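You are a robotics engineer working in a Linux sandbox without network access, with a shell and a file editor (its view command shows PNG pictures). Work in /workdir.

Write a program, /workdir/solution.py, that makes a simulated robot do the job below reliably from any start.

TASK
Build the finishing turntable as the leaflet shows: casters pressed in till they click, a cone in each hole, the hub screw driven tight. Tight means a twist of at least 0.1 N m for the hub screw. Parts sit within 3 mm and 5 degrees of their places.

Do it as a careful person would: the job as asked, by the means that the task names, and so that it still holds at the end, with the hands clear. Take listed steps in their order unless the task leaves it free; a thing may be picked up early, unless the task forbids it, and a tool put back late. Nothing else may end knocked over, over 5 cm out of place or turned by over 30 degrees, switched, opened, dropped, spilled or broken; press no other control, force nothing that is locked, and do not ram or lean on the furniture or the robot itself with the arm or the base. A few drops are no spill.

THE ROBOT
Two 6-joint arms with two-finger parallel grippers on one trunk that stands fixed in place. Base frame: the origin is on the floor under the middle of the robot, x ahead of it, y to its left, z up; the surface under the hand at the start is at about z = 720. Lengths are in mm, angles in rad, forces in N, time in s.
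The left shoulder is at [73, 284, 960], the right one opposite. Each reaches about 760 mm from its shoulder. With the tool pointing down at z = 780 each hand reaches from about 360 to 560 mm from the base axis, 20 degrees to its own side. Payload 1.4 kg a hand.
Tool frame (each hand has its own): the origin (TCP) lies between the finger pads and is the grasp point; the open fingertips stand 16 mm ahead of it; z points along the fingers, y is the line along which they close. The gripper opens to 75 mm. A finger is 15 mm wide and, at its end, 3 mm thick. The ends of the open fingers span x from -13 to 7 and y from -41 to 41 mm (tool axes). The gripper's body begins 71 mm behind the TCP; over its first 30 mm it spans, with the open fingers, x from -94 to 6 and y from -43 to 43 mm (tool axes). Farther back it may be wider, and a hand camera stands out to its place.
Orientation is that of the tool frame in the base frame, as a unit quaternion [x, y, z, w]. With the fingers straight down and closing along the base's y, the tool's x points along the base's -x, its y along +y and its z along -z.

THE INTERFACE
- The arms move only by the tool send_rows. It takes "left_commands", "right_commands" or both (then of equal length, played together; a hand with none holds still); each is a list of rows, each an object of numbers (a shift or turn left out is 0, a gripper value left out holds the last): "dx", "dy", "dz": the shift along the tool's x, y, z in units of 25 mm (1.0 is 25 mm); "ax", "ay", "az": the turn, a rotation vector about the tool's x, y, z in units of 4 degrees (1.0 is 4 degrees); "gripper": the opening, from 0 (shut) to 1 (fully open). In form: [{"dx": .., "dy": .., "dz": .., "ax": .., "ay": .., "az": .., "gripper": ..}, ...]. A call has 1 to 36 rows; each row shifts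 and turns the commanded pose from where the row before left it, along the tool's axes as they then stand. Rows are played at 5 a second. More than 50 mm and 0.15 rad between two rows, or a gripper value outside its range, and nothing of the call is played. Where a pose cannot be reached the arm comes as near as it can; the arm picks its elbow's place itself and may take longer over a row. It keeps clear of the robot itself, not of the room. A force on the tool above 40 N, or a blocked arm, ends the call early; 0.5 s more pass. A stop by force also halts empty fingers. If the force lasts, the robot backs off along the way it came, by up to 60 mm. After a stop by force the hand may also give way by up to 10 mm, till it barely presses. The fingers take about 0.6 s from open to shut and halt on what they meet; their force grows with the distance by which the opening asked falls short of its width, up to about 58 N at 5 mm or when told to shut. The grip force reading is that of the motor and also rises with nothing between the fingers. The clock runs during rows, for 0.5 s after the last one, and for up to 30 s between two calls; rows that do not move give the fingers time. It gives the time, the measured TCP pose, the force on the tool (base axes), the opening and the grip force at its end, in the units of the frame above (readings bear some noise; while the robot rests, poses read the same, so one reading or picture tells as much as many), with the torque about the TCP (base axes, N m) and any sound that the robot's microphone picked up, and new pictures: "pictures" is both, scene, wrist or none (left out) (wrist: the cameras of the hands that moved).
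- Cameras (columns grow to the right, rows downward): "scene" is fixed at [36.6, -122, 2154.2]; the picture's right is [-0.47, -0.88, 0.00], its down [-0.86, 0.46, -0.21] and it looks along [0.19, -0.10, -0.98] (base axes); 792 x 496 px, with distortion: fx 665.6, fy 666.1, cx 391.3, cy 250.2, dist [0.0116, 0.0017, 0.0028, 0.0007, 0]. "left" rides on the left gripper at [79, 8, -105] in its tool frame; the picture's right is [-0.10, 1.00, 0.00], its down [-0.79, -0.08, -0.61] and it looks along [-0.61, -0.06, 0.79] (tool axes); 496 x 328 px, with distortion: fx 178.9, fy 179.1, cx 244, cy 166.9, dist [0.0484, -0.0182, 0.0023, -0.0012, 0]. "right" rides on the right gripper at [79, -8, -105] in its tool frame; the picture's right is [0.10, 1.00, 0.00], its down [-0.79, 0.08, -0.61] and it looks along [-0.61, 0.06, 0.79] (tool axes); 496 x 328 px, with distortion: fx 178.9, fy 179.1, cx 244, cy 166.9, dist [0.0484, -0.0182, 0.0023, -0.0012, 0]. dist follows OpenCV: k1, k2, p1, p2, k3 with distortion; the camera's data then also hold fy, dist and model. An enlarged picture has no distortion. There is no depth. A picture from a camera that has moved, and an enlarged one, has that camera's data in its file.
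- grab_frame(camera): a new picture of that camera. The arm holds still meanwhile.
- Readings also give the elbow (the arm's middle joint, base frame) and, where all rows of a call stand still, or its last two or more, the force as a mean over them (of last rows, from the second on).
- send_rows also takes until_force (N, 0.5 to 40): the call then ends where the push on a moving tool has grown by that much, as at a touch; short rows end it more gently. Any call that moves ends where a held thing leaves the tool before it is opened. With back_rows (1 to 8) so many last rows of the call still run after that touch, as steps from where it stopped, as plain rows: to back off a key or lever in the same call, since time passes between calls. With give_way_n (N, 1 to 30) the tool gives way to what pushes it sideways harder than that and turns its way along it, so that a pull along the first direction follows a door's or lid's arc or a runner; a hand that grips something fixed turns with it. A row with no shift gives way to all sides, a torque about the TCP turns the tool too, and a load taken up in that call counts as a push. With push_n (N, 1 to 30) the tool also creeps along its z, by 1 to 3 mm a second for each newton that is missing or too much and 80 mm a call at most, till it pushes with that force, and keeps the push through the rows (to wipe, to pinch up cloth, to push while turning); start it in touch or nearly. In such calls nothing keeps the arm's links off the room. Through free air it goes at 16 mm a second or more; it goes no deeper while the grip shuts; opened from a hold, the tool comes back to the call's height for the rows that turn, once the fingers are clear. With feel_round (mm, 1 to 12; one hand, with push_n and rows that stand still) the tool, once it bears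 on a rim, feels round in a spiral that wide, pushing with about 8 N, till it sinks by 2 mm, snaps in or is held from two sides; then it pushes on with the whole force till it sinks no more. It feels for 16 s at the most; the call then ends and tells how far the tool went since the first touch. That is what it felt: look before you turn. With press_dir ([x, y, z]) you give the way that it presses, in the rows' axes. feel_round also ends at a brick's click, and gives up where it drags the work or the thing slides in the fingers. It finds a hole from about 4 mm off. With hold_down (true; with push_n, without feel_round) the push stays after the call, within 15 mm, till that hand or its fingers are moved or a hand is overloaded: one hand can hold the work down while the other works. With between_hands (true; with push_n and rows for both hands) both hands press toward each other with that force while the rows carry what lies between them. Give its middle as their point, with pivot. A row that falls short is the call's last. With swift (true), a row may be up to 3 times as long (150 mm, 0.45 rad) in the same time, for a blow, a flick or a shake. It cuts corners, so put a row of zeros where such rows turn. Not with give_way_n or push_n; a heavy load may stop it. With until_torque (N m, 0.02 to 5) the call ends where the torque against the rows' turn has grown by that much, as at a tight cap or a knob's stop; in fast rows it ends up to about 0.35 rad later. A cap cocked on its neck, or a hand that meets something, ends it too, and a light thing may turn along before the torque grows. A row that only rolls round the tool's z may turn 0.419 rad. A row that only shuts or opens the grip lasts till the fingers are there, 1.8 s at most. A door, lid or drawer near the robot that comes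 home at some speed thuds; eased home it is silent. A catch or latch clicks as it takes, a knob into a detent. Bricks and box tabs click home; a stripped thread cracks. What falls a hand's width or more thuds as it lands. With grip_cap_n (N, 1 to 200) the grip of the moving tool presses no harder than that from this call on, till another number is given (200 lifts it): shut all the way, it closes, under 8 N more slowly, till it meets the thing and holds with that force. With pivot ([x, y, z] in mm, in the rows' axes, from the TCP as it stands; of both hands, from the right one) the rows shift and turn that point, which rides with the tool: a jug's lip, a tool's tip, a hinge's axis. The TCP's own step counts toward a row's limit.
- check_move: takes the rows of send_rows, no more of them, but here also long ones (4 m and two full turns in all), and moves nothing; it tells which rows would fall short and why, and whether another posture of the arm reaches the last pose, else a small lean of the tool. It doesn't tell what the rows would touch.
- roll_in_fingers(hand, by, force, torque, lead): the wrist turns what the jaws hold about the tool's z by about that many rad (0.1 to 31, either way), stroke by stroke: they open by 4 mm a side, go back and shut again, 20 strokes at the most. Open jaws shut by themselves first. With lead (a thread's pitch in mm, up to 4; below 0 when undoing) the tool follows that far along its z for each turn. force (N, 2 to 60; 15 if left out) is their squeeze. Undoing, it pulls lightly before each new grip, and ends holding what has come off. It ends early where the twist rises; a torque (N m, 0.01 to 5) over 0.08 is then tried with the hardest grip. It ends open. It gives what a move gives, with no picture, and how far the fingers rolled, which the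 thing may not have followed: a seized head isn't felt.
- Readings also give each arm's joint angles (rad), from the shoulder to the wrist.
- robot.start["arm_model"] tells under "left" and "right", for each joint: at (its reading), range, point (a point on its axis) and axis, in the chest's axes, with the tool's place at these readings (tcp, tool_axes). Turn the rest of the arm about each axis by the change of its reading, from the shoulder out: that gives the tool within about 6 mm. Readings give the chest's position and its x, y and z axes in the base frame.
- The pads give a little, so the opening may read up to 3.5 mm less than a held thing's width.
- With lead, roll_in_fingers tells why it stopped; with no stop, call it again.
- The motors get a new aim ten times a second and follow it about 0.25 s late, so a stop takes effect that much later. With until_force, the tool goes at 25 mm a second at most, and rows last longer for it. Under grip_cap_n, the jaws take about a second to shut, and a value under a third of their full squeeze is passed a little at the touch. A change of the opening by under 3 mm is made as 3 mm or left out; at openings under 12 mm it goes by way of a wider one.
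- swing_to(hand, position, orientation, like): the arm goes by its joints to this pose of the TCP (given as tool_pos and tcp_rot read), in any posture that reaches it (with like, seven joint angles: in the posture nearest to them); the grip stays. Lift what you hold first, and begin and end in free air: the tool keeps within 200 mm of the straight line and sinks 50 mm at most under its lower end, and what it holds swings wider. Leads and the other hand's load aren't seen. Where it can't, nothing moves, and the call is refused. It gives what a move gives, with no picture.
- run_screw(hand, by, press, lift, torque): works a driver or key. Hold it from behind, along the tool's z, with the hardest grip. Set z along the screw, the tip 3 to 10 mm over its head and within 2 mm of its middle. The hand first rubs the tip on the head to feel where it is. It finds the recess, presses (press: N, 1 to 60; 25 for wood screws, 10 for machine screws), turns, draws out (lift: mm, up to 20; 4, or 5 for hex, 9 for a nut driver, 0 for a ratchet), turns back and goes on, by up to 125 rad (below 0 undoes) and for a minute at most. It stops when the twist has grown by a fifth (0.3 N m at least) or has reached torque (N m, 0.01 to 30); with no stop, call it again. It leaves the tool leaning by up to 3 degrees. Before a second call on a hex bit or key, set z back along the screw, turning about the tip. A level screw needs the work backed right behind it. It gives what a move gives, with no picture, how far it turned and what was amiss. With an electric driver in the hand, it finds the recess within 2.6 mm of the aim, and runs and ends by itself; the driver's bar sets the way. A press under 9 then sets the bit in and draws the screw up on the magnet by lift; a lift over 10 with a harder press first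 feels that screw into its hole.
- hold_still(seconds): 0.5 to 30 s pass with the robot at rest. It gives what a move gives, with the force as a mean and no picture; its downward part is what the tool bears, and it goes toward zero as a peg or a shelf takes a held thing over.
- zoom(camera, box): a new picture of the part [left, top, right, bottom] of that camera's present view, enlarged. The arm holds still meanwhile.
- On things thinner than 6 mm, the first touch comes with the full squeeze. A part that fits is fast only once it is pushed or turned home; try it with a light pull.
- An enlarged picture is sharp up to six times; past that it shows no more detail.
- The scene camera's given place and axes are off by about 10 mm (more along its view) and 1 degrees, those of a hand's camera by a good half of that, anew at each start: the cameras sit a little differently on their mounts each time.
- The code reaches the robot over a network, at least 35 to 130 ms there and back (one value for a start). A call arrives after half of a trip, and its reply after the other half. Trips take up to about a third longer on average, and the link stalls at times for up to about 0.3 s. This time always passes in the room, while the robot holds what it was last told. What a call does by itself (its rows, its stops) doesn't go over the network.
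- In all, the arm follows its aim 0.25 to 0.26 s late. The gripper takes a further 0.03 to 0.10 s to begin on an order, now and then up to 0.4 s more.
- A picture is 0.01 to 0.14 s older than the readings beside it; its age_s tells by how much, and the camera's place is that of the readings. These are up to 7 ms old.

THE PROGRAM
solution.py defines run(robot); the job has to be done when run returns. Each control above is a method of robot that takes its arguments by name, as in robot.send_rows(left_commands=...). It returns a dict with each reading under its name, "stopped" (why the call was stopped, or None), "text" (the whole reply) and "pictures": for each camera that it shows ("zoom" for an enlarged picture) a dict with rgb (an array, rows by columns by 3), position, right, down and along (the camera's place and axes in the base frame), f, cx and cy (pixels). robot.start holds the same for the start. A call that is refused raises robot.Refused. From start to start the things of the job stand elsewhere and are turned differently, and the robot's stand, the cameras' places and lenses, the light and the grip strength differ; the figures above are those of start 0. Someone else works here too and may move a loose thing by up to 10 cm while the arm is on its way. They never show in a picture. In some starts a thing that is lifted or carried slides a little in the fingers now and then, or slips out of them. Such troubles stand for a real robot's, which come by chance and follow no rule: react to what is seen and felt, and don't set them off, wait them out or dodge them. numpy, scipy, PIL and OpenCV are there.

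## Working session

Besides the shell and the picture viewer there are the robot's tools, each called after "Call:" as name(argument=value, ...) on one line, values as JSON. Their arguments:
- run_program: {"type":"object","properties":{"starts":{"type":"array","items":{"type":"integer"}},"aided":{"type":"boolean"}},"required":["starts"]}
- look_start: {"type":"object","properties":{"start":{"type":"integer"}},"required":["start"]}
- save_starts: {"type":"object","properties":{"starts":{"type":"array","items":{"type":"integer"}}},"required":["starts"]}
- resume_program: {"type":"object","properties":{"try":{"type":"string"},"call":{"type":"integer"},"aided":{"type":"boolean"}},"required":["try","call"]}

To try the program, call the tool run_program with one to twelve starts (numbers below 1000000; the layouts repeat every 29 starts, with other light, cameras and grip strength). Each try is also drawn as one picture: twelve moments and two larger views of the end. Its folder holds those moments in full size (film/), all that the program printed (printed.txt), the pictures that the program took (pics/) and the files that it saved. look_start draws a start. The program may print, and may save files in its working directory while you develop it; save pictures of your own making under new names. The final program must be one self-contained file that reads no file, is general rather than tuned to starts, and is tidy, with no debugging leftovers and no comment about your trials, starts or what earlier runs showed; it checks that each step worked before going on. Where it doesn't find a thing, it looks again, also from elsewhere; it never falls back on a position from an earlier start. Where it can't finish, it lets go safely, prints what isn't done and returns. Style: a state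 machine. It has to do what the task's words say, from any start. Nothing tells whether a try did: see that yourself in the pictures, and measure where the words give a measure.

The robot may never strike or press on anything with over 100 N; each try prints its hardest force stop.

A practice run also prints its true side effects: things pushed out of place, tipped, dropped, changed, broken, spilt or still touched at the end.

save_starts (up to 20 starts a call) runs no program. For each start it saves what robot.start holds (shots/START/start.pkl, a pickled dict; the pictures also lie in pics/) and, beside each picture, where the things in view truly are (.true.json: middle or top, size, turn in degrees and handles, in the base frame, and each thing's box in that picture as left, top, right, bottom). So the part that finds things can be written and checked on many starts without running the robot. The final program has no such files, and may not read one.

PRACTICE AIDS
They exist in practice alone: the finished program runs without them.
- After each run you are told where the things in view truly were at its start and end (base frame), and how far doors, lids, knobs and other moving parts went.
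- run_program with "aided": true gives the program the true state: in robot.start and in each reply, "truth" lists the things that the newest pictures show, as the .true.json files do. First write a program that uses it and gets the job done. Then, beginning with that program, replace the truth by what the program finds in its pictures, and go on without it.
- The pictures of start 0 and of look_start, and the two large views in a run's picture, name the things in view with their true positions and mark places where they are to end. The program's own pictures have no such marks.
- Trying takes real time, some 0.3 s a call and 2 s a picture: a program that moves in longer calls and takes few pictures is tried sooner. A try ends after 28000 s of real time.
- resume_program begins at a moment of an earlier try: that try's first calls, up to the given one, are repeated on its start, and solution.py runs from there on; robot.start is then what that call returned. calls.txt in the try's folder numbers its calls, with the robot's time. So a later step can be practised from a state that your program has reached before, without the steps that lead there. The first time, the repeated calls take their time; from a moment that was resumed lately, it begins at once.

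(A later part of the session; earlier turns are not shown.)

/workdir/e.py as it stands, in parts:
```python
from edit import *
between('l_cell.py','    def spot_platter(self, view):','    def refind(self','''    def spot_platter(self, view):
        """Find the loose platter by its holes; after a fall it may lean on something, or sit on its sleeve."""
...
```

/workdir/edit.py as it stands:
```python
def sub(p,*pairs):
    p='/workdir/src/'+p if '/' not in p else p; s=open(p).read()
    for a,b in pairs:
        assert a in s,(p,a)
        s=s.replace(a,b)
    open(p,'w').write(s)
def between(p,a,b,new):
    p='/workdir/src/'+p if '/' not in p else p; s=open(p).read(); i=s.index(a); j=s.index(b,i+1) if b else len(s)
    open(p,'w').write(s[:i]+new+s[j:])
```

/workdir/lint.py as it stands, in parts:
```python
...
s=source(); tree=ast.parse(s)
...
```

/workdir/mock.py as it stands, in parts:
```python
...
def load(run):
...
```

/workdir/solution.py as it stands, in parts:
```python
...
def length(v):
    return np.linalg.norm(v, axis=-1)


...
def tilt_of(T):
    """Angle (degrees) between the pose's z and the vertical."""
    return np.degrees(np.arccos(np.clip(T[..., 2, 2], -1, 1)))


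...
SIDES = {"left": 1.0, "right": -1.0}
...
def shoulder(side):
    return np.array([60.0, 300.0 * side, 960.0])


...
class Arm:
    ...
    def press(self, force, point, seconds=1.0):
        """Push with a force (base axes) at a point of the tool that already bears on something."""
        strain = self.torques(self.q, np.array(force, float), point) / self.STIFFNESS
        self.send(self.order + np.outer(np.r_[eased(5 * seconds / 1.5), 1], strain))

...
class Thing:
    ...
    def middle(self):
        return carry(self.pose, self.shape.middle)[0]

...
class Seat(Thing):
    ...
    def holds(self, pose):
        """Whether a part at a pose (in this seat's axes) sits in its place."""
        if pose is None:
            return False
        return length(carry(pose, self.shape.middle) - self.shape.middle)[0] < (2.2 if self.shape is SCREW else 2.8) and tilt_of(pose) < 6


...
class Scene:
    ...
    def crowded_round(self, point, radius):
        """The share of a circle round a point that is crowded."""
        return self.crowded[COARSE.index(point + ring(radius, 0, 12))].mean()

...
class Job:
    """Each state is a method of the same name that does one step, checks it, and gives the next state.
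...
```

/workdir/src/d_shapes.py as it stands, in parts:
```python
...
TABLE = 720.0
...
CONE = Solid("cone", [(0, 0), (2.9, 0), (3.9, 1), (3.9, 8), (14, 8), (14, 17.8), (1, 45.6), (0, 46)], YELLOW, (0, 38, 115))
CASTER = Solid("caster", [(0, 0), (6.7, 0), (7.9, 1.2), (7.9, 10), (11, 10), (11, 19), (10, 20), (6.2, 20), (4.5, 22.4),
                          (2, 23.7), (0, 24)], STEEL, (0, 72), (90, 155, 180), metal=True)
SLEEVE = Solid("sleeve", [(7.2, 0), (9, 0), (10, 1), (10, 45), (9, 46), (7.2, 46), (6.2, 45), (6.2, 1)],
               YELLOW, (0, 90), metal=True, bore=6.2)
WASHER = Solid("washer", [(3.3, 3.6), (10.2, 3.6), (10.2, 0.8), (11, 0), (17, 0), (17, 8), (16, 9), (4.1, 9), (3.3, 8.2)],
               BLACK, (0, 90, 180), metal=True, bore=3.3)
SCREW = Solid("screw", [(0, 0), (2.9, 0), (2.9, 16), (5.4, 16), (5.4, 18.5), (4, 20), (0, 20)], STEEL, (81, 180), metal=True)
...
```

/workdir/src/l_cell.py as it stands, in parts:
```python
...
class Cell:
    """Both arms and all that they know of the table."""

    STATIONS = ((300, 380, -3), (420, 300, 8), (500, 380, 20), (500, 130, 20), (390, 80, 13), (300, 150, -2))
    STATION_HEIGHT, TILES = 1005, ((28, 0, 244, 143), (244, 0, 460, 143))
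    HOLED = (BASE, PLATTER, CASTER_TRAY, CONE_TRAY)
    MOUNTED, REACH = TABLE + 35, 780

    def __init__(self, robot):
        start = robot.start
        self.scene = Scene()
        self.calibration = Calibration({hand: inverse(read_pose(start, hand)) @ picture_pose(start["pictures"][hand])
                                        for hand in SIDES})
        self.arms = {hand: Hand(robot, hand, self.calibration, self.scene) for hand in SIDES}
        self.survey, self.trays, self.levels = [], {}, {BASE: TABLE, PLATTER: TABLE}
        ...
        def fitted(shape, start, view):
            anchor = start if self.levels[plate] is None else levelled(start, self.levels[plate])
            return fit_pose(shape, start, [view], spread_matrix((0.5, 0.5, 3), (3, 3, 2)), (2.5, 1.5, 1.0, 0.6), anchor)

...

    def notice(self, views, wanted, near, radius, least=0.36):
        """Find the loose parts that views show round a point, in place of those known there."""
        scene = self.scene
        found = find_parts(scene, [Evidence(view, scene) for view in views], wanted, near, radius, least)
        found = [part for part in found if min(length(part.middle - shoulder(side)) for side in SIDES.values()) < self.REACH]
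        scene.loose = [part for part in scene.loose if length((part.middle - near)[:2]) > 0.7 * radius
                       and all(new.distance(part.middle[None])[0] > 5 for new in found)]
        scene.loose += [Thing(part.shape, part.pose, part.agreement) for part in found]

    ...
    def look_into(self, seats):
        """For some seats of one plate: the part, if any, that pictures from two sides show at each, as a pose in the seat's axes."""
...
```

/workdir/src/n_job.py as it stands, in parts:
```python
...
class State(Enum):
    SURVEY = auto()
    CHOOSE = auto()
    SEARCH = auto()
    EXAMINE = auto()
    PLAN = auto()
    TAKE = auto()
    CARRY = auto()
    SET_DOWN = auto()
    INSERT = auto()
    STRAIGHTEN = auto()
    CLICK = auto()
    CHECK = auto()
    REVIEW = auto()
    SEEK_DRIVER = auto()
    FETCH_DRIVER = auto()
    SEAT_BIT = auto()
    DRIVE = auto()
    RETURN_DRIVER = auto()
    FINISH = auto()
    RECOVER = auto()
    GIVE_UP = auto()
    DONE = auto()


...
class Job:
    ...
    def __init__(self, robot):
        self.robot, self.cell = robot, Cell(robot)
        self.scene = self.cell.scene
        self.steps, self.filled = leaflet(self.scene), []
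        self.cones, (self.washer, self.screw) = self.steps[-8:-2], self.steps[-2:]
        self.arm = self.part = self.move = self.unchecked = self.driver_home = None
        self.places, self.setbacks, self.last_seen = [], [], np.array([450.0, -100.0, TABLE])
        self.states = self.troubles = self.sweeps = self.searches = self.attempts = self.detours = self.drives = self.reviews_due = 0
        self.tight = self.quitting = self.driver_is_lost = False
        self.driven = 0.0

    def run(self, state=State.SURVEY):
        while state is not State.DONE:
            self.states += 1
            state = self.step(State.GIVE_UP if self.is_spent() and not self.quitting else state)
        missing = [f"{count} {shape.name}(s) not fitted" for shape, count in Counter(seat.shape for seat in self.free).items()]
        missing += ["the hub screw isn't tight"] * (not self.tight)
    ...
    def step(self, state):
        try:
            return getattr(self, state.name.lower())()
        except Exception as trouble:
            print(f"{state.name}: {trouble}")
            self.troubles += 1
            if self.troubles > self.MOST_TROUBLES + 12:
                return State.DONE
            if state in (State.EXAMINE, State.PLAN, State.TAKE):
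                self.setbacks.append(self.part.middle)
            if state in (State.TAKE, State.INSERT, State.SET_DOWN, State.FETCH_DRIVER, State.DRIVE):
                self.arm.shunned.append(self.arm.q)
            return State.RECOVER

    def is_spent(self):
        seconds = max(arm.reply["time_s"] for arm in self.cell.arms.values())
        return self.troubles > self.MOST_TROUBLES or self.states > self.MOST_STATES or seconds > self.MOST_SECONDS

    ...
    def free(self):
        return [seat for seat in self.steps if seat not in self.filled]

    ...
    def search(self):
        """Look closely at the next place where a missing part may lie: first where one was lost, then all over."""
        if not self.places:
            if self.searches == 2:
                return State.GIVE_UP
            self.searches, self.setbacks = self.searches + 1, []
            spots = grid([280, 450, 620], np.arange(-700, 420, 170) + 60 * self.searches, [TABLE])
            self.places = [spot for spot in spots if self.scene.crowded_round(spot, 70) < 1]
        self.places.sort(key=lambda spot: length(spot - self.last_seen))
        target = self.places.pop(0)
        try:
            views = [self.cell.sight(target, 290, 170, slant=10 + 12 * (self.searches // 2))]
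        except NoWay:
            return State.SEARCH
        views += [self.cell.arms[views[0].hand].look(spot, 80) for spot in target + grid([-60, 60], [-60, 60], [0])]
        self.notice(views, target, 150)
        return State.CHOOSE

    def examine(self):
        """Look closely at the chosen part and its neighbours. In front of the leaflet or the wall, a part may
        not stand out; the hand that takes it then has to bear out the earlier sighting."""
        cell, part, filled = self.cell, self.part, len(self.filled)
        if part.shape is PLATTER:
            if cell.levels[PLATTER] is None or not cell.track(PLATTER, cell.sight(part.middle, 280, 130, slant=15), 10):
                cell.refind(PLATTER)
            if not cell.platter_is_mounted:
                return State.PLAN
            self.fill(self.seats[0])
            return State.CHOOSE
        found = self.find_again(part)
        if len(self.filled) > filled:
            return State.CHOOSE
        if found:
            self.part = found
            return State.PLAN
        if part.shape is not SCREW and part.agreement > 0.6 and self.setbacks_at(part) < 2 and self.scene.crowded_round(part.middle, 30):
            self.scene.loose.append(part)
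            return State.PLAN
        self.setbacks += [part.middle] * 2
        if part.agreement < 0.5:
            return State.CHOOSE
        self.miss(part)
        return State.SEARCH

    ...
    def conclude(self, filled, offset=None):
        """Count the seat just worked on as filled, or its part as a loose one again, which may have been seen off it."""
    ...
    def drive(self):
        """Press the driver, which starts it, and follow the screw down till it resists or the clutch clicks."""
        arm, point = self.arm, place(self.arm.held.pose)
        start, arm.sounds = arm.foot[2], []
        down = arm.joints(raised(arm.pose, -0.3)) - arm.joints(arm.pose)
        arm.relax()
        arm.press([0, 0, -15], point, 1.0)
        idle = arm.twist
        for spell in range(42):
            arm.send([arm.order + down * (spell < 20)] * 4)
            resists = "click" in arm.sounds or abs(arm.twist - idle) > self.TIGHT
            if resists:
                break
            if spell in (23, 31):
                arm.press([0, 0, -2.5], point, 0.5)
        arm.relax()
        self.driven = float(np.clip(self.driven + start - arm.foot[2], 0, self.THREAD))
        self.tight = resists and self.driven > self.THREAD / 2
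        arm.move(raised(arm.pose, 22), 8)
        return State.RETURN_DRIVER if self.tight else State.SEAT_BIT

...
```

```bash
cd /workdir && sed -n 332,392p src/n_job.py; cat dev/job.py | head -80; grep -n KIT src/*.py; nproc; uptime
```

```text
        arm.sounds, touch = [], None
        arm.approach(shift(*offsets[0]) @ seat.mouth)
        arm.inspect()
        for offset in offsets:
            if not self.follow_seat(seat):
                return State.CARRY
            arm.aim(shift(*offset) @ seat.mouth)
            rim = touch or seat.mouth[2, 3]
            depth, pegged = arm.peck(rim), seat.buried and length(offset) < 6
            if depth > (2.0 if pegged else min(4.5, seat.entry - 1.3) if touch else 5.0):
                if self.start_screw(rim) if seat is self.screw else self.lower(seat, touch):
                    return self.release(seat)
                depth = rim - arm.foot[2]
                if depth > 3.5:
                    arm.approach(seat.mouth)
                    continue
            if depth < (1.0 if touch else 4.0):
                touch = self.learn_from_touch(seat)
            arm.sink_to((touch or rim) + arm.HOVER, rows=2)
        raise Trouble(f"the {seat.shape.name} didn't go into its seat")

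    def lower(self, seat, touch):
        """Lower the held part, and tell whether it has gone in far enough to be let go. A touch is the rim's felt height."""
        if self.arm.lower_into(seat.pose, 4) < (seat.entry - 12 if seat.shape is SLEEVE else 4):
            return True
        return touch is not None and seat.shape in (CASTER, CONE) and self.arm.foot[2] < touch - 3

    def start_screw(self, rim):
        """Feel for the post's hole with the screw, whose tip stays in the washer's bore below that rim;
        tells whether it stands deep enough to be let go."""
        arm, point, sunk = self.arm, place(self.arm.held.pose), self.arm.foot[2]
        arm.relax()
        way, spot = arm.sinking(point)[0], np.r_[arm.foot[:2], rim - self.BORE]
        against = unit(way * [-1, -1, 0])
        for along, across in ((1, 0), (1, 1), (1, -1), (2, 0), (0, 1), (0, -1), (1, 0)):
            if arm.foot[2] < rim - self.BORE - 1.8:
                break
            arm.steer(spot + along * against + across * np.cross(against, [0, 0, 1]) - 4 * way, point, (0.7, 0.35, 0.35), 3)
            arm.sink_to(spot[2], 0.022, 6)
            sunk = arm.foot[2]
            arm.relax()
        return min(sunk + 0.5, arm.foot[2]) < rim - 4

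    def straighten(self):
        """Set the screw upright where it leans in the washer, and start it anew; drawn out, it would lift the washer."""
        arm = self.arm
        arm.sink_to(arm.foot[2], 0.022)
        arm.relax()
        rim = arm.foot[2] + self.BORE
        arm.move(arm.upright_at(placed(self.screw.pose, arm.foot + [0, 0, 2])), 6)
        if self.start_screw(rim):
            return self.release(self.screw)
        arm.lift(30)
        return State.CARRY

    def follow_seat(self, seat):
        """Follow a seat's plate with the holding hand's camera, unless the held platter hides it."""
        return seat.shape is PLATTER or self.cell.track(seat.plate, self.arm.look(self.scene.fixtures[seat.plate].middle, 130))

    def learn_from_touch(self, seat):
        """See how the held part, which stands on the seat's rim, lies to the seat; gives the height of its foot."""
# ---- dev wrapper for the whole job
import zlib as _zl, io as _io, os as _os, resource as _res
NAMES={'painting cone':CONE,'ball caster':CASTER,'bronze sleeve':SLEEVE,'hub washer':WASHER,'hub screw':SCREW,'turntable platter':PLATTER,'turntable base':BASE}
SHAPES={s.name:s for s in (BASE,PLATTER,PLATTER_RIM,CASTER_TRAY,CONE_TRAY,HUB_TRAY,BLOCK,DRIVER,HEAD,*KIT)}
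_G=globals()
class Stop(BaseException): pass
class _P(_pk.Pickler):
    def persistent_id(s,o):
        if o is s.job.robot: return ('robot',)
        if o is s.job.scene.ground: return ('ground',)
        if isinstance(o,(Plate,Solid,Driver)): return ('shape',o.name)
        if isinstance(o,type) and _G.get(o.__name__) is o: return ('class',o.__name__)
        if isinstance(o,np.ndarray) and o.dtype==np.uint8 and o.ndim==3: return ('zeros',o.shape)
class _U(_pk.Unpickler):
    def persistent_load(s,p):
        return {'robot':lambda:s.robot,'ground':lambda:np.zeros(FINE.shape,np.float32),'shape':lambda:SHAPES[p[1]],'class':lambda:_G[p[1]],'zeros':lambda:np.zeros(p[1],np.uint8)}[p[0]]()
def snapshot(job,state):
    b=_io.BytesIO(); p=_P(b); p.job=job; p.dump(job)
    with open('states.pkl','ab') as f: _pk.dump((job.robot.n,job.robot.t,state.name,_zl.compress(b.getvalue())),f)
def snapshots(run):
    with open(f'/workdir/runs/{run}/states.pkl','rb') as f:
        while True:
            try: yield _pk.load(f)
            except Exception: return
def restore(blob,robot):
    u=_U(_io.BytesIO(_zl.decompress(blob))); u.robot=robot; job=u.load(); job.scene.lay_ground()
    class R: start=_pk.load(open('/workdir/runs/014_start0/log.pkl','rb'))[2]
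    fresh=Job(R)
    for a,b in [(job,fresh),(job.cell,fresh.cell),(job.scene,fresh.scene),*zip(job.cell.arms.values(),fresh.cell.arms.values())]:
        for k,v in vars(b).items():
            if k not in vars(a) and k not in ('steps','filled','cones'): setattr(a,k,v)
    return job
def f1(x): return '('+' '.join('%.1f'%v for v in np.ravel(x))+')'
def f0(x): return '('+' '.join('%.0f'%v for v in np.ravel(x))+')'
def true_near(robot,shape,p):
    ts=[t for t in robot.truth or [] if NAMES.get(t['name']) is shape]
    if not ts: return ''
    t=min(ts,key=lambda t:length(np.array(t['centre'])-p)); return f"T{f0(t['centre'])}t{t['tilt']}"
def around(cls,name,after):
    f=getattr(cls,name) if not isinstance(cls,dict) else cls[name]
    def g(*a,**k):
        t0=_time.process_time(); r=f(*a,**k); after(r,_time.process_time()-t0,*a,**k); return r
    if isinstance(cls,dict): cls[name]=g
    else: setattr(cls,name,g)
def say(*a): print('   ',*a)
def instrument(robot):
    S={'state':''}
    def kept(v,dt,a,*b,**k): keep(S['state'],v,n=robot.n,held=a.held and (a.held.shape.name,a.held.pose))
    around(Arm,'picture',kept)
    around(Hand,'peck',lambda r,dt,a,rim:say('peck depth %.1f'%r,'#%d'%robot.n))
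    steer=Arm.steer
    def st2(a,target,point,tol,*b):
        n=robot.n; m0=target-place(a.pose@shift(*point)); steer(a,target,point,tol,*b); m=target-place(a.pose@shift(*point)); w=a.sinking(point)[0]
        if np.max(tol)>3: m,m0=[np.r_[(x+w*x[2])[:2],x[2]] for x in (m,m0)]
        say('steer',robot.n-n,f1(m0),'->',f1(m),'tilt %.1f'%tilt_of(a.pose@a.held.pose) if a.held else '','J3 %.2f'%a.q[2])
    Arm.steer=st2
    touch=Hand.touch_at
    def tch(a,h):
        b=a.foot; touch(a,h); m=a.foot-place(S['job'].move.seat.mouth); say('touch corr',f1(a.foot-b),'miss',f1(m[:2]))
    Hand.touch_at=tch
    around(Cell,'relate_platter',lambda r,dt,c,a,h:say('touch platter miss',f1(a.foot-place(S['job'].move.seat.mouth))))
    def filled(r,dt,seat,views):
        fit=fit_pose(seat,np.eye(4) if r is None else r,views,spread_matrix(4,3),(4.0,2.5,1.5,1.0,0.6) if r is None else (0.6,))
        say('seat',seat.holds(r),'%.1f mm %.1f deg %.2f'%(length(carry(fit.pose,seat.shape.middle)-seat.shape.middle)[0],tilt_of(fit.pose),fit.support),f1([cone_votes(v,fit.pose) for v in views]) if seat.shape is CONE else '',f0(seat.middle),true_near(robot,seat.shape,seat.middle))
    around(Seat,'find',filled)
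    around(Hand,'lower_into',lambda r,dt,a,g,s:say('lowered %.1f'%r,'#%d'%robot.n))

    def sunk(r,dt,a,h,beyond=0,rows=4):
        if beyond and a.held.shape is SCREW: say('screw foot',f1(a.foot),'#%d'%robot.n)
    around(Hand,'sink_to',sunk)
    around(Job,'start_screw',lambda r,dt,j,rim:say('started',r,'%.1f'%(rim-j.arm.foot[2]),'#%d'%robot.n))
    def insp(r,dt,a):
        p=a.held.pose; say('held %.2f'%r,f1(a.pinched(p)),'lean %.1f %.1f'%(np.degrees(np.arctan2(p[0,2],-p[2,2])),np.degrees(np.arcsin(p[1,2]))),'h %.1f'%((a.pinched(p)-place(p))@p[:3,2]),'w',a.opening)
    around(Hand,'inspect',insp)
    around(Cell,'fit_plate',lambda r,dt,c,plate,view,*b:say('plate',plate.name,'%.2f'%r.support,'sight %.2f'%r.in_sight,f1(step_between(c.scene.fixtures[plate].pose,r.pose)[2:]*[57.3,1,1,1]),'#%d'%robot.n))
    around(_G,'find_parts',lambda r,dt,sc,*b:say('found %.0fs'%dt,'; '.join(f'{p.shape.name}{f0(p.middle)}t{tilt_of(p.pose):.0f} a{p.agreement:.2f} {true_near(robot,p.shape,p.middle) if len(r)<5 else ""}' for p in r)))
    around(_G,'relocate',lambda r,dt,sc,part,*b:say('reloc',None if r is None else f1(place(r)-place(part.pose))))
    def pm(m,dt,c,part,*b):
        say('plan %.0fs'%dt,m and f"{m.arm.hand} cost {m.cost:.1f} {'seat' if m.seat else 'TABLE'}{f0(place(m.setting@m.grasp))} t{tilt_of(m.setting@m.grasp):.0f} slant {180-tilt_of(m.taking):.0f}/{180-tilt_of(m.setting):.0f} open {m.opening}")
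    around(_G,'plan_move',pm)
src/d_shapes.py:309:KIT = {CASTER: 6, SLEEVE: 1, CONE: 6, WASHER: 1, SCREW: 1}
2
 18:20:45 up 21:02,  0 users,  load average: 0.16, 0.15, 0.18
```

```bash
cd /workdir && cat src/k_hand.py; grep -n "class Seat" -A60 src/*.py | cut -d- -f3- | head -90
```

```text
# ---------------------------------------------------------------- taking and placing parts

def heading_of(T):
    return np.degrees(np.arctan2(T[..., 1, 2], T[..., 0, 2]))


def spun(poses, angles):
    return (poses[..., None, :, :] @ turn(2, np.radians(angles))).reshape(-1, 4, 4)


def ways_round(pose):
    """Poses that look the same as a turned part's pose, and whose y is about level."""
    level = leaning(place(pose), heading_of(pose), tilt_of(pose))
    if not 12 < tilt_of(pose) < 168:
        return spun(level, np.arange(0, 360, 15))
    return spun(level, np.add.outer([0, 180], [-24, -12, 0, 12, 24]).ravel())


class Takings:
    """Ways to take a part: their costs, the part's poses in the fingers, the tool's poses, and the openings."""

    def __init__(self, costs, grasps, poses, openings):
        self.costs, self.grasps, self.poses, self.openings = costs, grasps, poses, openings

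    def __getitem__(self, keep):
        return Takings(self.costs[keep], self.grasps[keep], self.poses[keep], self.openings[keep])

    def thinned(self):
        """The two best for each lean of the part in the fingers."""
        alike = self.grasps[:, :3, 2] @ self.grasps[:, :3, 2].T > 0.999
        return self[(alike & (self.costs < self.costs[:, None])).sum(1) < 2]


class Transfer:
    """A way for an arm to move a part: how it is taken, the tool's pose at which it is set down,
    the seat that it goes into (None on the table), and the cost of it all."""

    def __init__(self, arm, cost, taking, setting, seat):
        self.arm, self.cost, self.setting, self.seat = arm, cost, setting, seat
        self.grasp, self.taking, self.opening = taking.grasps, taking.poses, taking.openings


class Hand(Pilot):
    """An arm that takes parts and sets them in."""

    PADS = np.array([[-1, 11, 0], [-1, 12.8, 1], [-3.5, 13, 2], [1.8, 13, 2]])
    FINGERTIPS = np.array([-1.0, 0.0, FINGERS.TIP])
    SIGHT_LINE = np.array([0, 0, 14]) + np.linspace(0.2, 0.8, 7)[:, None] * [79, 0, -119]
    RELEASE, HOPELESS, HOVER, DROP = 9.0, 45.0, 6.0, 2.0

    def grasps(self, shape, pads=4, step=5, twists=(0,)):
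        """A part's possible poses in the fingers, and their costs by twist and by the place on the pads (x, z, cost).
        From its top, it is taken at its first height only."""
        ways = grid(range(pads), shape.grips, np.arange(-180, 180, step), twists)
        pad, height, lean, twist = ways[(ways[:, 1] == shape.grips[0]) | (abs(ways[:, 2]) > 45)].T
        x, z, cost = self.PADS[pad.astype(int)].T
        poses = shift(x, 0, z) @ inverse(hand_pose(np.zeros(3), 0, lean)) @ turn(0, np.radians(twist)) @ shift(z=-height)
        return poses, cost + abs(twist) / 6

    def ease(self, T, opening, skip=(), lift=30.0, short=0.0):
        """The cost of working at tool poses, or so much short of them: infinite out of reach, and high close to anything."""
        T = raised(T, short)
        cost = np.full(len(T), np.inf)
        likely = np.nonzero((T[:, 2, 2] < -0.45) & (abs(T[:, 2, 1]) < 0.5))[0]
        likely = likely[joint_room(joints_for(self.side, T[likely])) > -0.08]
        for some in np.array_split(likely, len(likely) // 800 + 1):
            q, fine = self.reaches(T[some], 0.05)
            lifted, fine_too = self.reaches(raised(T[some], lift), 0.03)
            fine &= fine_too
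            if fine.any():
                q, lifted, some = q[fine], lifted[fine], some[fine]
                gaps = self.gaps(q, opening, skip)
                blind = self.scene.distance(carry(T[some], self.SIGHT_LINE), [*skip, *self.scene.arms.values()]).min(1) < 3
                slant = np.degrees(np.arccos(np.minimum(-T[some, 2, 2], 1)))
                cost[some] = (0.004 * (np.maximum(6 - gaps, 0) ** 2).sum(1) + 12 * np.maximum(0.8 - gaps.min(1), 0)
                              + (slant / 25) ** 2 * np.where(T[some, 2, 0] < 0, 1.3, 1) + 25 * T[some, 2, 1] ** 2
                              + np.maximum(self.awkwardness(q), self.awkwardness(lifted)) + 8 * blind)
        return cost

    def ease_table(self, poses, grasps, opening, skip, lift=30.0, short=0.0, seated=False):
        """The tool's poses and their costs for each grasp (rows) and each of a part's poses (columns).
        A seat is hard to see and to find with a hand that lies flat."""
        T = poses @ inverse(grasps)[:, None]
        costs = self.ease(T.reshape(-1, 4, 4), opening, skip, lift, short).reshape(T.shape[:2])
        return T, costs + seated * (np.maximum(142 - tilt_of(T), 0) / 6) ** 2

    def takings(self, part, desperate):
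        """The best way to take a part by each grasp that this hand can use. Desperate ways pass closer to other
        things, and may meet the part twisted, so that it turns as the fingers shut."""
        twists = np.arange(-44, 45, 11) if desperate else [0]
        grasps, pad_cost = self.grasps(part.shape, twists=twists)
        poses, openings = ways_round(part.pose), part.shape.width + np.array([14.0, 7.0]) + 0.4 * max(twists)
        if part.shape is SLEEVE:
            poses = np.r_[poses, ways_round(part.pose @ shift(z=SLEEVE.height) @ turn(1, np.pi))]
        (T, wide), (_, narrow) = (self.ease_table(poses, grasps, opening, [part]) for opening in openings)
        for costs, opening in zip((wide, narrow), openings):
            costs[costs < 99] += 0.2 * np.maximum(5 - self.side_gaps(T[costs < 99], opening, part), 0) ** 2
        costs = np.c_[wide, narrow + 2]
        which, column = np.divmod(costs.argmin(1), len(poses))
        takings = Takings(pad_cost + costs.min(1), grasps, T[np.arange(len(T)), column], openings[which])
        return takings[takings.costs < self.HOPELESS * (2.2 if desperate else 1)]

    def side_gaps(self, T, opening, part):
        """How far the fingers' ends pass beside things, at tool poses round a part; raised a little, they are clear of what lies below."""
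        spheres = FINGERS.spheres(opening)
        spheres = spheres[spheres[:, 2] > -10]
        points = carry(raised(T, 6), spheres[:, :3])
        return (self.scene.distance(points, [part, *self.scene.arms.values()]) - spheres[:, 3]).min(1) if len(T) else np.zeros(0)

    def widest(self, T, part, least):
        """The widest opening worth having to go round a part at a tool pose."""
        openings = np.maximum(part.shape.width + np.array([22, 14, 0]), least)
        gaps = np.array([[self.gaps(self.joints(T[None]), opening, [part]).min(), *self.side_gaps(T[None], opening, part)]
                         for opening in openings])
        return openings[np.argmax((gaps > np.minimum(gaps[-1] - 0.3, [4, 5.5])).all(1))]

    def holding(self):
        """The present grasp as the only way to take the held part."""
        return Takings(np.zeros(1), self.held.pose[None], self.pose[None], np.array([self.opening]))

    def transfers(self, part, takings, goals, further=0.0, seat=None):
        """The best way, if there is one, to bring a part to one of the goal poses, each with a further cost."""
        lift = seat.entry + 22 if seat else 30.0
        T, costs = self.ease_table(goals, takings.grasps, part.shape.width + self.RELEASE, [part], lift, self.DROP, bool(seat))
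        totals = np.where(costs < self.HOPELESS, costs + takings.costs[:, None] + further, np.inf)
        if not np.isfinite(totals).any():
            return []
        row, column = np.unravel_index(totals.argmin(), totals.shape)
        return [Transfer(self, totals[row, column], takings[row], T[row, column], seat)]

    def rise(self, height, pace=40.0):
        self.follow(next(self.escapes(self.q, height, pace)))

    def hover(self, T, least, most, opening=None):
        """Travel to above a tool pose, as high within these bounds as the arm gets there."""
        q, fine = self.reaches(raised(T, np.linspace(least, most, 6)), 0.0)
        if not fine.any():
            raise NoWay(f"the {self.hand} arm doesn't reach far enough")
        self.travel(q[fine][-1], opening)

    def pinched(self, pose):
        """The point on the axis of a part (pose in the tool's axes) that lies between the pads."""
        return place(pose) + pose[:3, 2] * (pose[:3, 2] @ ([0, 0, 11] - place(pose)))

    def grip(self, part):
        """Shut the fingers on a part, which squares itself between them, and take up its weight."""
        self.rest(3, 0)
        pose, width = inverse(self.pose) @ part.pose, part.shape.width
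        span = np.ptp(part.shape.hulls(pose)[0][:, 1]) if isinstance(part.shape, Solid) else width + 9 * (part.shape is DRIVER)
        if not width - 4.5 < self.opening < max(width + 1.5, span - 2):
            raise Trouble(f"the fingers shut to {self.opening} mm on the {part.shape.name}")
        middle = self.pinched(pose)
        squared = nudged(np.eye(4), np.r_[np.cross(pose[:3, 2], unit(pose[:3, 2] * [1, 0, 1])), 0, 0, 0])
        self.held = Thing(part.shape, shift(*middle * [1, 0, 1]) @ squared @ shift(*-middle) @ pose)
        self.scene.remove(part)
        self.reorder(self.order + self.bearing(self.q) / self.STIFFNESS)

    def lift(self, height, pace=25.0):
        """Rise by a short way first, and let go of a held thing that doesn't come along."""
        start = self.pose[2, 3]
        self.rise(30, pace)
        if self.held and self.pose[2, 3] < start + 12:
            raise Trouble(f"what the hand took for the {self.let_go().shape.name} doesn't come up")
        if height > 40:
            self.rise(height - 30)

    def has_lost(self):
        return bool(self.held) and self.opening < self.held.shape.width - 4.5

    def inspect(self):
        """Measure where the held part sits, as it may have slid or turned between the pads; gives the share
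        of its edges that the picture bears out."""
        held = self.held
        if self.has_lost():
            raise Trouble(f"the {held.shape.name} has left the fingers")
        view = Arm.look(self, carry(self.pose, held.middle[None])[0], 0.65 * held.shape.extent + 14)
        pad, axis = self.pinched(held.pose), held.pose[:3, 2]
        prior = spread_matrix((1, 2, 10), 1e3, view.tool[:3, :3] @ np.c_[np.cross([0, 1, 0], axis), [0, 1, 0], axis]) \
            + spread_matrix(1e3, (1.5, 0.7, 1.0), view.tool[:3, :3])
        fit = fit_pose(held.shape, view.tool @ held.pose, [view], prior, (2.5, 1.5, 1.0, 0.6))
        if fit.support < (0.45 if held.shape is SCREW else 0.6):
            x, z, lean = grid(pad[0] + np.arange(-6, 6.1), np.arange(min(pad[2], 12) - 4, FINGERS.TIP + 1), np.arange(-16, 17, 4)).T
            poses = view.tool @ shift(x, 0, z) @ turn(1, np.radians(lean)) @ shift(*-pad * [1, 0, 1]) @ held.pose
            start = poses[edge_score(held.shape.edges(view, fit.pose), poses, view, 0.8).argmax()]
            slid = fit_pose(held.shape, start, [view], prior, (1.5, 1.0, 0.6))
            fit = slid if slid.support > fit.support + 0.1 else fit
        if fit.support > 0.4:
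            held.pose = inverse(view.tool) @ fit.pose
        return fit.support

    @property
    def foot(self):
        return place(self.pose @ self.held.pose)

    def upright_at(self, goal):
        """The tool pose, turned as little as can be, at which the held part has the goal's place and axis."""
        part = self.pose @ self.held.pose
        return placed(nudged(part, np.r_[np.cross(part[:3, 2], goal[:3, 2]), 0, 0, 0]), place(goal)) @ inverse(self.held.pose)

    def approach(self, goal):
        """Come to about where the shoulder alone will sink the held thing, upright, to the goal, unless it is there."""
        point = place(self.held.pose)
        way = self.sinking(point)[0]
        T = shift(*-self.HOVER * way) @ self.upright_at(goal)
        step = step_between(self.pose @ shift(*point), T @ shift(*point))
        if length(step[:3]) > 0.05 or abs(step[5]) > 6 or length(step[3:] + way * step[5]) > 5:
            self.move(T, 12)

    def aim(self, goal, tolerance=0.45):
        """Hover just where the shoulder alone will sink the held thing's foot to the goal."""
        point = place(self.held.pose)
        self.approach(goal)
        self.steer(place(goal) - self.HOVER * self.sinking(point)[0], point, (4.0, tolerance, tolerance), 7)

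    def sink_to(self, height, beyond=0.0, rows=4):
        self.sink(place(self.held.pose), self.foot[2] - height, beyond, rows)

    def peck(self, rim):
        """Lower the held part onto a hole's rim at that height, and press it straight down if it has begun
        to enter; gives how deep it has sunk."""
        self.sink_to(rim, 0.022, 6)
        if 1.2 < rim - self.foot[2] < 5:
            self.relax()
            self.press([0, 0, -8], place(self.held.pose), 0.8)
        return rim - self.foot[2]

    def touch_at(self, height):
        """Correct the held part's depth in front of the camera, given the height at which its foot stands."""
        sight = unit(self.foot - place(self.pose @ inverse(self.calibration.tool_in_camera(self.hand))))
        change = np.clip((height - self.foot[2]) * sight[2] / (sight[2] ** 2 + 0.1), -5, 5) * sight
        self.held.pose = inverse(self.pose) @ shift(*change) @ self.pose @ self.held.pose

    def lower_into(self, goal, slack):
        """Lower the held part, whose foot has found its hole, bit by bit till it is within some slack of the goal's
        depth, and ease it to all sides where it sticks; gives how high above that depth it has come to rest."""
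        sides = list(np.r_[np.zeros((1, 3)), ring(1.5, 0, 3)])
        while sides and self.foot[2] > goal[2, 3] + slack:
            start = self.foot
            stage = min(start[2] - goal[2, 3] + 3, 16)
            self.move(self.upright_at(placed(goal, start + sides[0] - [0, 0, stage])), 6)
            if self.foot[2] > max(start[2] - stage / 2, goal[2, 3] + slack):
                self.relax()
                sides.pop(0)
        return self.foot[2] - goal[2, 3]

    def let_go(self, room=RELEASE):
        """Hand the held thing's weight over and open by some room without stirring it; gives the thing as it was left."""
        thing, self.held = Thing(self.held.shape, self.pose @ self.held.pose), None
        self.relax()
        self.rest(3, max(thing.shape.width, self.opening) + room)
        return thing
src/h_scene.py:20:class Seat(Thing):
    """A part's place on a plate. Its foot lies at a point of the plate's axes, and meets the rim of its
    hole that much higher (entry); so much of the seated part is out of sight (buried)."""

    def __init__(self, scene, shape, plate, foot, entry, buried=0.0):
        self.scene, self.shape, self.plate, self.foot, self.entry, self.buried = scene, shape, plate, foot, entry, buried

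    @property
    def pose(self):
        return self.scene.fixtures[self.plate].pose @ shift(*self.foot)

    @property
    def mouth(self):
        """The part's pose as it meets the rim."""
        return self.pose @ shift(z=self.entry)

    def edges(self, view, T):
        edges = self.shape.edges(view, T)
        return edges[edges.points[:, 2] > self.buried - 0.1]

    def find(self, views):
        """The pose of the part at this seat, if views show one; both are in the seat's axes."""
        prior, reaches = spread_matrix(4, 3), (4.0, 2.5, 1.5, 1.0, 0.6)
        fit = fit_pose(self, np.eye(4), views, prior, reaches)
        if fit.support < 0.55:
            x, y, lift, heading, tilt = grid([-1.5, 0, 1.5], [-1.5, 0, 1.5], np.arange(0, 6.1, 1.5), range(0, 360, 30), range(5, 26, 5)).T
            starts = leaning(np.c_[x, y, lift + self.buried], heading, tilt) @ shift(z=-self.buried)
            scores = sum(edge_score(self.edges(view, np.eye(4)), starts, view, 0.7) for view in views)
            askew = max((fit_pose(self, start, views, prior, reaches[2:]) for start in starts[np.argsort(-scores)[:6]]),
                        key=lambda fit: fit.support)
            fit = askew if askew.support > fit.support + 0.05 else fit
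        coloured = self.shape is not CONE or max(cone_votes(view, fit.pose) for view in views) > 0.3
        return fit.pose if coloured and fit.support > 0.35 else None

    def holds(self, pose):
        """Whether a part at a pose (in this seat's axes) sits in its place."""
        if pose is None:
            return False
        return length(carry(pose, self.shape.middle) - self.shape.middle)[0] < (2.2 if self.shape is SCREW else 2.8) and tilt_of(pose) < 6


class Laden:
    """A plate with parts in its seats. All of them hide edges, and cones add their outlines."""

    def __init__(self, plate, seats):
        self.plate, self.seats = plate, seats

    def edges(self, view, T):
        hidden, parts = view.blank(), []

        def shown(edges, outside=0.0):
            _, uv, normal = edges.seen(view, T)
            return edges[hidden[view.index(uv + outside * normal)] == 0]

        standing = [(seat.shape.hulls(T @ shift(*seat.foot))[0], seat) for seat in self.seats]
        standing += [(hull, None) for hull in self.plate.hulls(T)[1:]]
        for hull, seat in sorted(standing, key=lambda pair: length(pair[0].mean(0) - view.eye)):
            if view.scale(hull).max() < 50:
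                view.paint(hidden, [hull])
                if seat and seat.shape is CONE:
                    parts.append(shown(seat.edges(view, T @ shift(*seat.foot)).shifted(seat.foot), 2.0))
```

```bash
cd /workdir && python - <<'E'
from edit import *
sub('n_job.py',
("arm.press([0, 0, -15], point, 1.0)","arm.press([0, 0, -min(16 + 2 * self.drives, 22)], point, 1.0)"),
("State.SET_DOWN, State.FETCH_DRIVER, State.DRIVE):","State.SET_DOWN, State.FETCH_DRIVER):"),
("""        self.driven = 0.0

    def run(self, state=State.SURVEY):
        while state is not State.DONE:
            self.states += 1
            state = self.step(State.GIVE_UP if self.is_spent() and not self.quitting else state)
""","""        self.state, self.driven = State.SURVEY, 0.0

    def run(self):
        while self.state is not State.DONE:
            self.states += 1
            self.state = self.step(State.GIVE_UP if self.is_spent() and not self.quitting else self.state)
"""),
("""            self.places = [spot for spot in spots if self.scene.crowded_round(spot, 70) < 1]
""","""            self.places = [spot for spot in spots if self.scene.crowded_round(spot, 70) < 1]
            if self.searches == 2 and self.free[0].shape in (SLEEVE, WASHER, SCREW):
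                return State.SEARCH_SEAT
"""),
("""    def examine(self):""","""    def search_seat(self):
        \"\"\"A part that is nowhere on the table may have fallen into its seat.\"\"\"
        seat = self.free[0]
        (offset,) = self.cell.look_into([seat])
        if offset is None:
            return State.SEARCH
        self.unchecked = seat
        self.scene.fitted.append(seat)
        return self.conclude(seat.holds(offset), offset)

    def examine(self):"""),
("""    SEARCH = auto()
""","""    SEARCH = auto()
    SEARCH_SEAT = auto()
"""))
sub('l_cell.py',
("""        found = [part for part in found if min(length(part.middle - shoulder(side)) for side in SIDES.values()) < self.REACH]
""","""        found = [part for part in found if self.is_plausible(part)]
"""),
("""    def notice(self, views""","""    def is_plausible(self, part):
        \"\"\"Whether a part seen is within reach, and can't be the table's near edge taken for a part on its side.\"\"\"
        in_reach = min(length(part.middle - shoulder(side)) for side in SIDES.values()) < self.REACH
        return in_reach and (part.middle[0] > self.NEAR_EDGE or not 45 < tilt_of(part.pose) < 135)

    def notice(self, views"""),
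("MOUNTED, REACH = TABLE + 35, 780","MOUNTED, REACH, NEAR_EDGE = TABLE + 35, 780, 205"))
sub('d_shapes.py',("KIT = {CASTER: 6, SLEEVE: 1, CONE: 6, WASHER: 1, SCREW: 1}\n",""))
sub('/workdir/dev/job.py',("SHAPES={s.name","KIT = {CASTER: 6, SLEEVE: 1, CONE: 6, WASHER: 1, SCREW: 1}\nSHAPES={s.name"))
E
grep -n "\.run(" dev/*.py snap.py; tail -5 src/d_shapes.py; python lint.py; python build.py; grep -n "open(\|print(\|pickle\|truth" solution.py; sed -n 1,30p solution.py; grep -n "def press" -A22 src/*.py | cut -c1-170; sed -n 322,333p src/n_job.py
```

```text
dev/job.py:131:            job.run(State[name])
dev/job.py:133:            job=Job(robot); PREPARE(job,robot,S); job.run()
handled(SLEEVE, 20, [36], (0, 90), 0.7)
handled(WASHER, 34, [6, 3], (0, 12, 90, 95, 180), 0.1)
handled(SCREW, 10.8, [17.5], (81,), 0.05)
handled(PLATTER, 44, [19.5], (0,), 2.0)
handled(DRIVER, 42, range(150, 200, 8), (), 4.3)
unused local name genexpr
unused param view edges
unused param T edges
unused param T hulls
unused param view edges
unused param T edges
unused param T hulls
unused param T hulls
unused param opening hulls
unused param margin hulls
unused local side hulls
unused local z hulls
unused local thickness hulls
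unused param points distance
unused local spot split_moved
unused local spots darkest
unused local edges likely_poses
unused local sight find_bit
unused param least find_parts
unused param T widest
unused local start __init__
unused local arms sight
unused local view look_into
unused param impatience detours
unused local desperate plan
unknown attrs ['Refused', 'send_rows', 'start', 'swing_to', 'zoom']
never used ['__getitem__', 'check', 'choose', 'click', 'drive', 'examine', 'fetch_driver', 'finish', 'give_up', 'plan', 'recover', 'return_driver', 'search', 'search_seat', 'seat_bit', 'seek_driver', 'set_down', 'straighten', 'take']
long lines 25 total 3273
3273 lines
2656:        print("Not done: " + "; ".join(missing) if missing else "The turntable is built.")
2662:            print(f"{state.name}: {trouble}")
2712:        print(f"the {seat.shape.name} doesn't sit in its place")
3099:            print("no hand can bring the driver to the screw")
3233:                print(f"the {lost.shape.name} has slipped out of the {arm.hand} hand")
import copy
from collections import Counter, namedtuple
from enum import Enum, auto
from itertools import islice

import cv2
import numpy as np
from scipy.spatial.transform import Rotation

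cv2.setNumThreads(1)


# ---------------------------------------------------------------- poses (4 x 4, mm)

def turn(axis, angle):
    """Pose(s) turned about axis 0, 1 or 2."""
    angle = np.asarray(angle, float)
    T = np.tile(np.eye(4), angle.shape + (1, 1))
    i, j = (axis + 1) % 3, (axis + 2) % 3
    T[..., i, i] = T[..., j, j] = np.cos(angle)
    T[..., j, i] = np.sin(angle)
    T[..., i, j] = -T[..., j, i]
    return T


def shift(x=0.0, y=0.0, z=0.0):
    """Pose(s) shifted by x, y, z."""
    p = np.stack(np.broadcast_arrays(x, y, z), -1).astype(float)
    T = np.tile(np.eye(4), p.shape[:-1] + (1, 1))
    T[..., :3, 3] = p
src/g_arm.py:203:    def press(self, force, point, seconds=1.0):
src/g_arm.py-204-        """Push with a force (base axes) at a point of the tool that already bears on something."""
src/g_arm.py-205-        strain = self.torques(self.q, np.array(force, float), point) / self.STIFFNESS
src/g_arm.py-206-        self.send(self.order + np.outer(np.r_[eased(5 * seconds / 1.5), 1], strain))
src/g_arm.py-207-
src/g_arm.py-208-    def look(self, target, radius):
src/g_arm.py-209-        """An enlarged picture of the surroundings of a point."""
src/g_arm.py-210-        camera = self.pose @ inverse(self.calibration.tool_in_camera(self.hand))
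src/g_arm.py-211-        local = carry(inverse(camera), np.array([target], float))[0]
src/g_arm.py-212-        size = np.array(self.lens["rgb"].shape[1::-1])
src/g_arm.py-213-        half = np.clip(self.lens["f"] * radius / local[2], size[1] / 12, size[1] / 2) * size / size[1]
src/g_arm.py-214-        middle = np.clip(local[:2] / local[2] * self.lens["f"] + [self.lens["cx"], self.lens["cy"]], half, size - half)
src/g_arm.py-215-        return self.picture(np.r_[middle - half, middle + half])
src/g_arm.py-216-
src/g_arm.py-217-    def picture(self, box):
src/g_arm.py-218-        picture = self.robot.zoom(camera=self.hand, box=[float(edge) for edge in box])["pictures"]["zoom"]
src/g_arm.py-219-        shown = picture_pose(picture) @ inverse(self.calibration.nominal[self.hand])
src/g_arm.py-220-        q = self.q if length(place(shown) - place(forward(self.side, self.q))) < 1.5 else joints_for(self.side, shown)
src/g_arm.py-221-        view = View(picture, self.hand, q + self.sag(q), self.play(q), self.opening)
src/g_arm.py-222-        self.calibration.locate(view)
src/g_arm.py-223-        return view
        arm = self.arm
        goal = self.move.setting @ arm.held.pose
        arm.approach(goal)
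        arm.sink_to(goal[2, 3] - 3)
        self.part = arm.let_go()
        self.detours += 1
        if self.part.shape is PLATTER:
            self.cell.lay_platter(self.part.pose, TABLE)
        else:
            self.part.agreement = 2.0
            self.scene.loose.append(self.part)
        arm.rise(30, 25)
```

```bash
cd /workdir && sed -i 's/job.run(State\[name\])/job.state=State[name]; job.run()/' dev/job.py && cp -r src bak/src_041 && cp solution.py bak/solution_041.py && python -c "
import importlib.util,pickle
s=importlib.util.spec_from_file_location('s','solution.py'); m=importlib.util.module_from_spec(s); s.loader.exec_module(m)
class R: start=pickle.load(open('/workdir/runs/014_start0/log.pkl','rb'))[2]
j=m.Job(R); print(j.state, len(j.steps))"
```

```text
State.SURVEY 16
```

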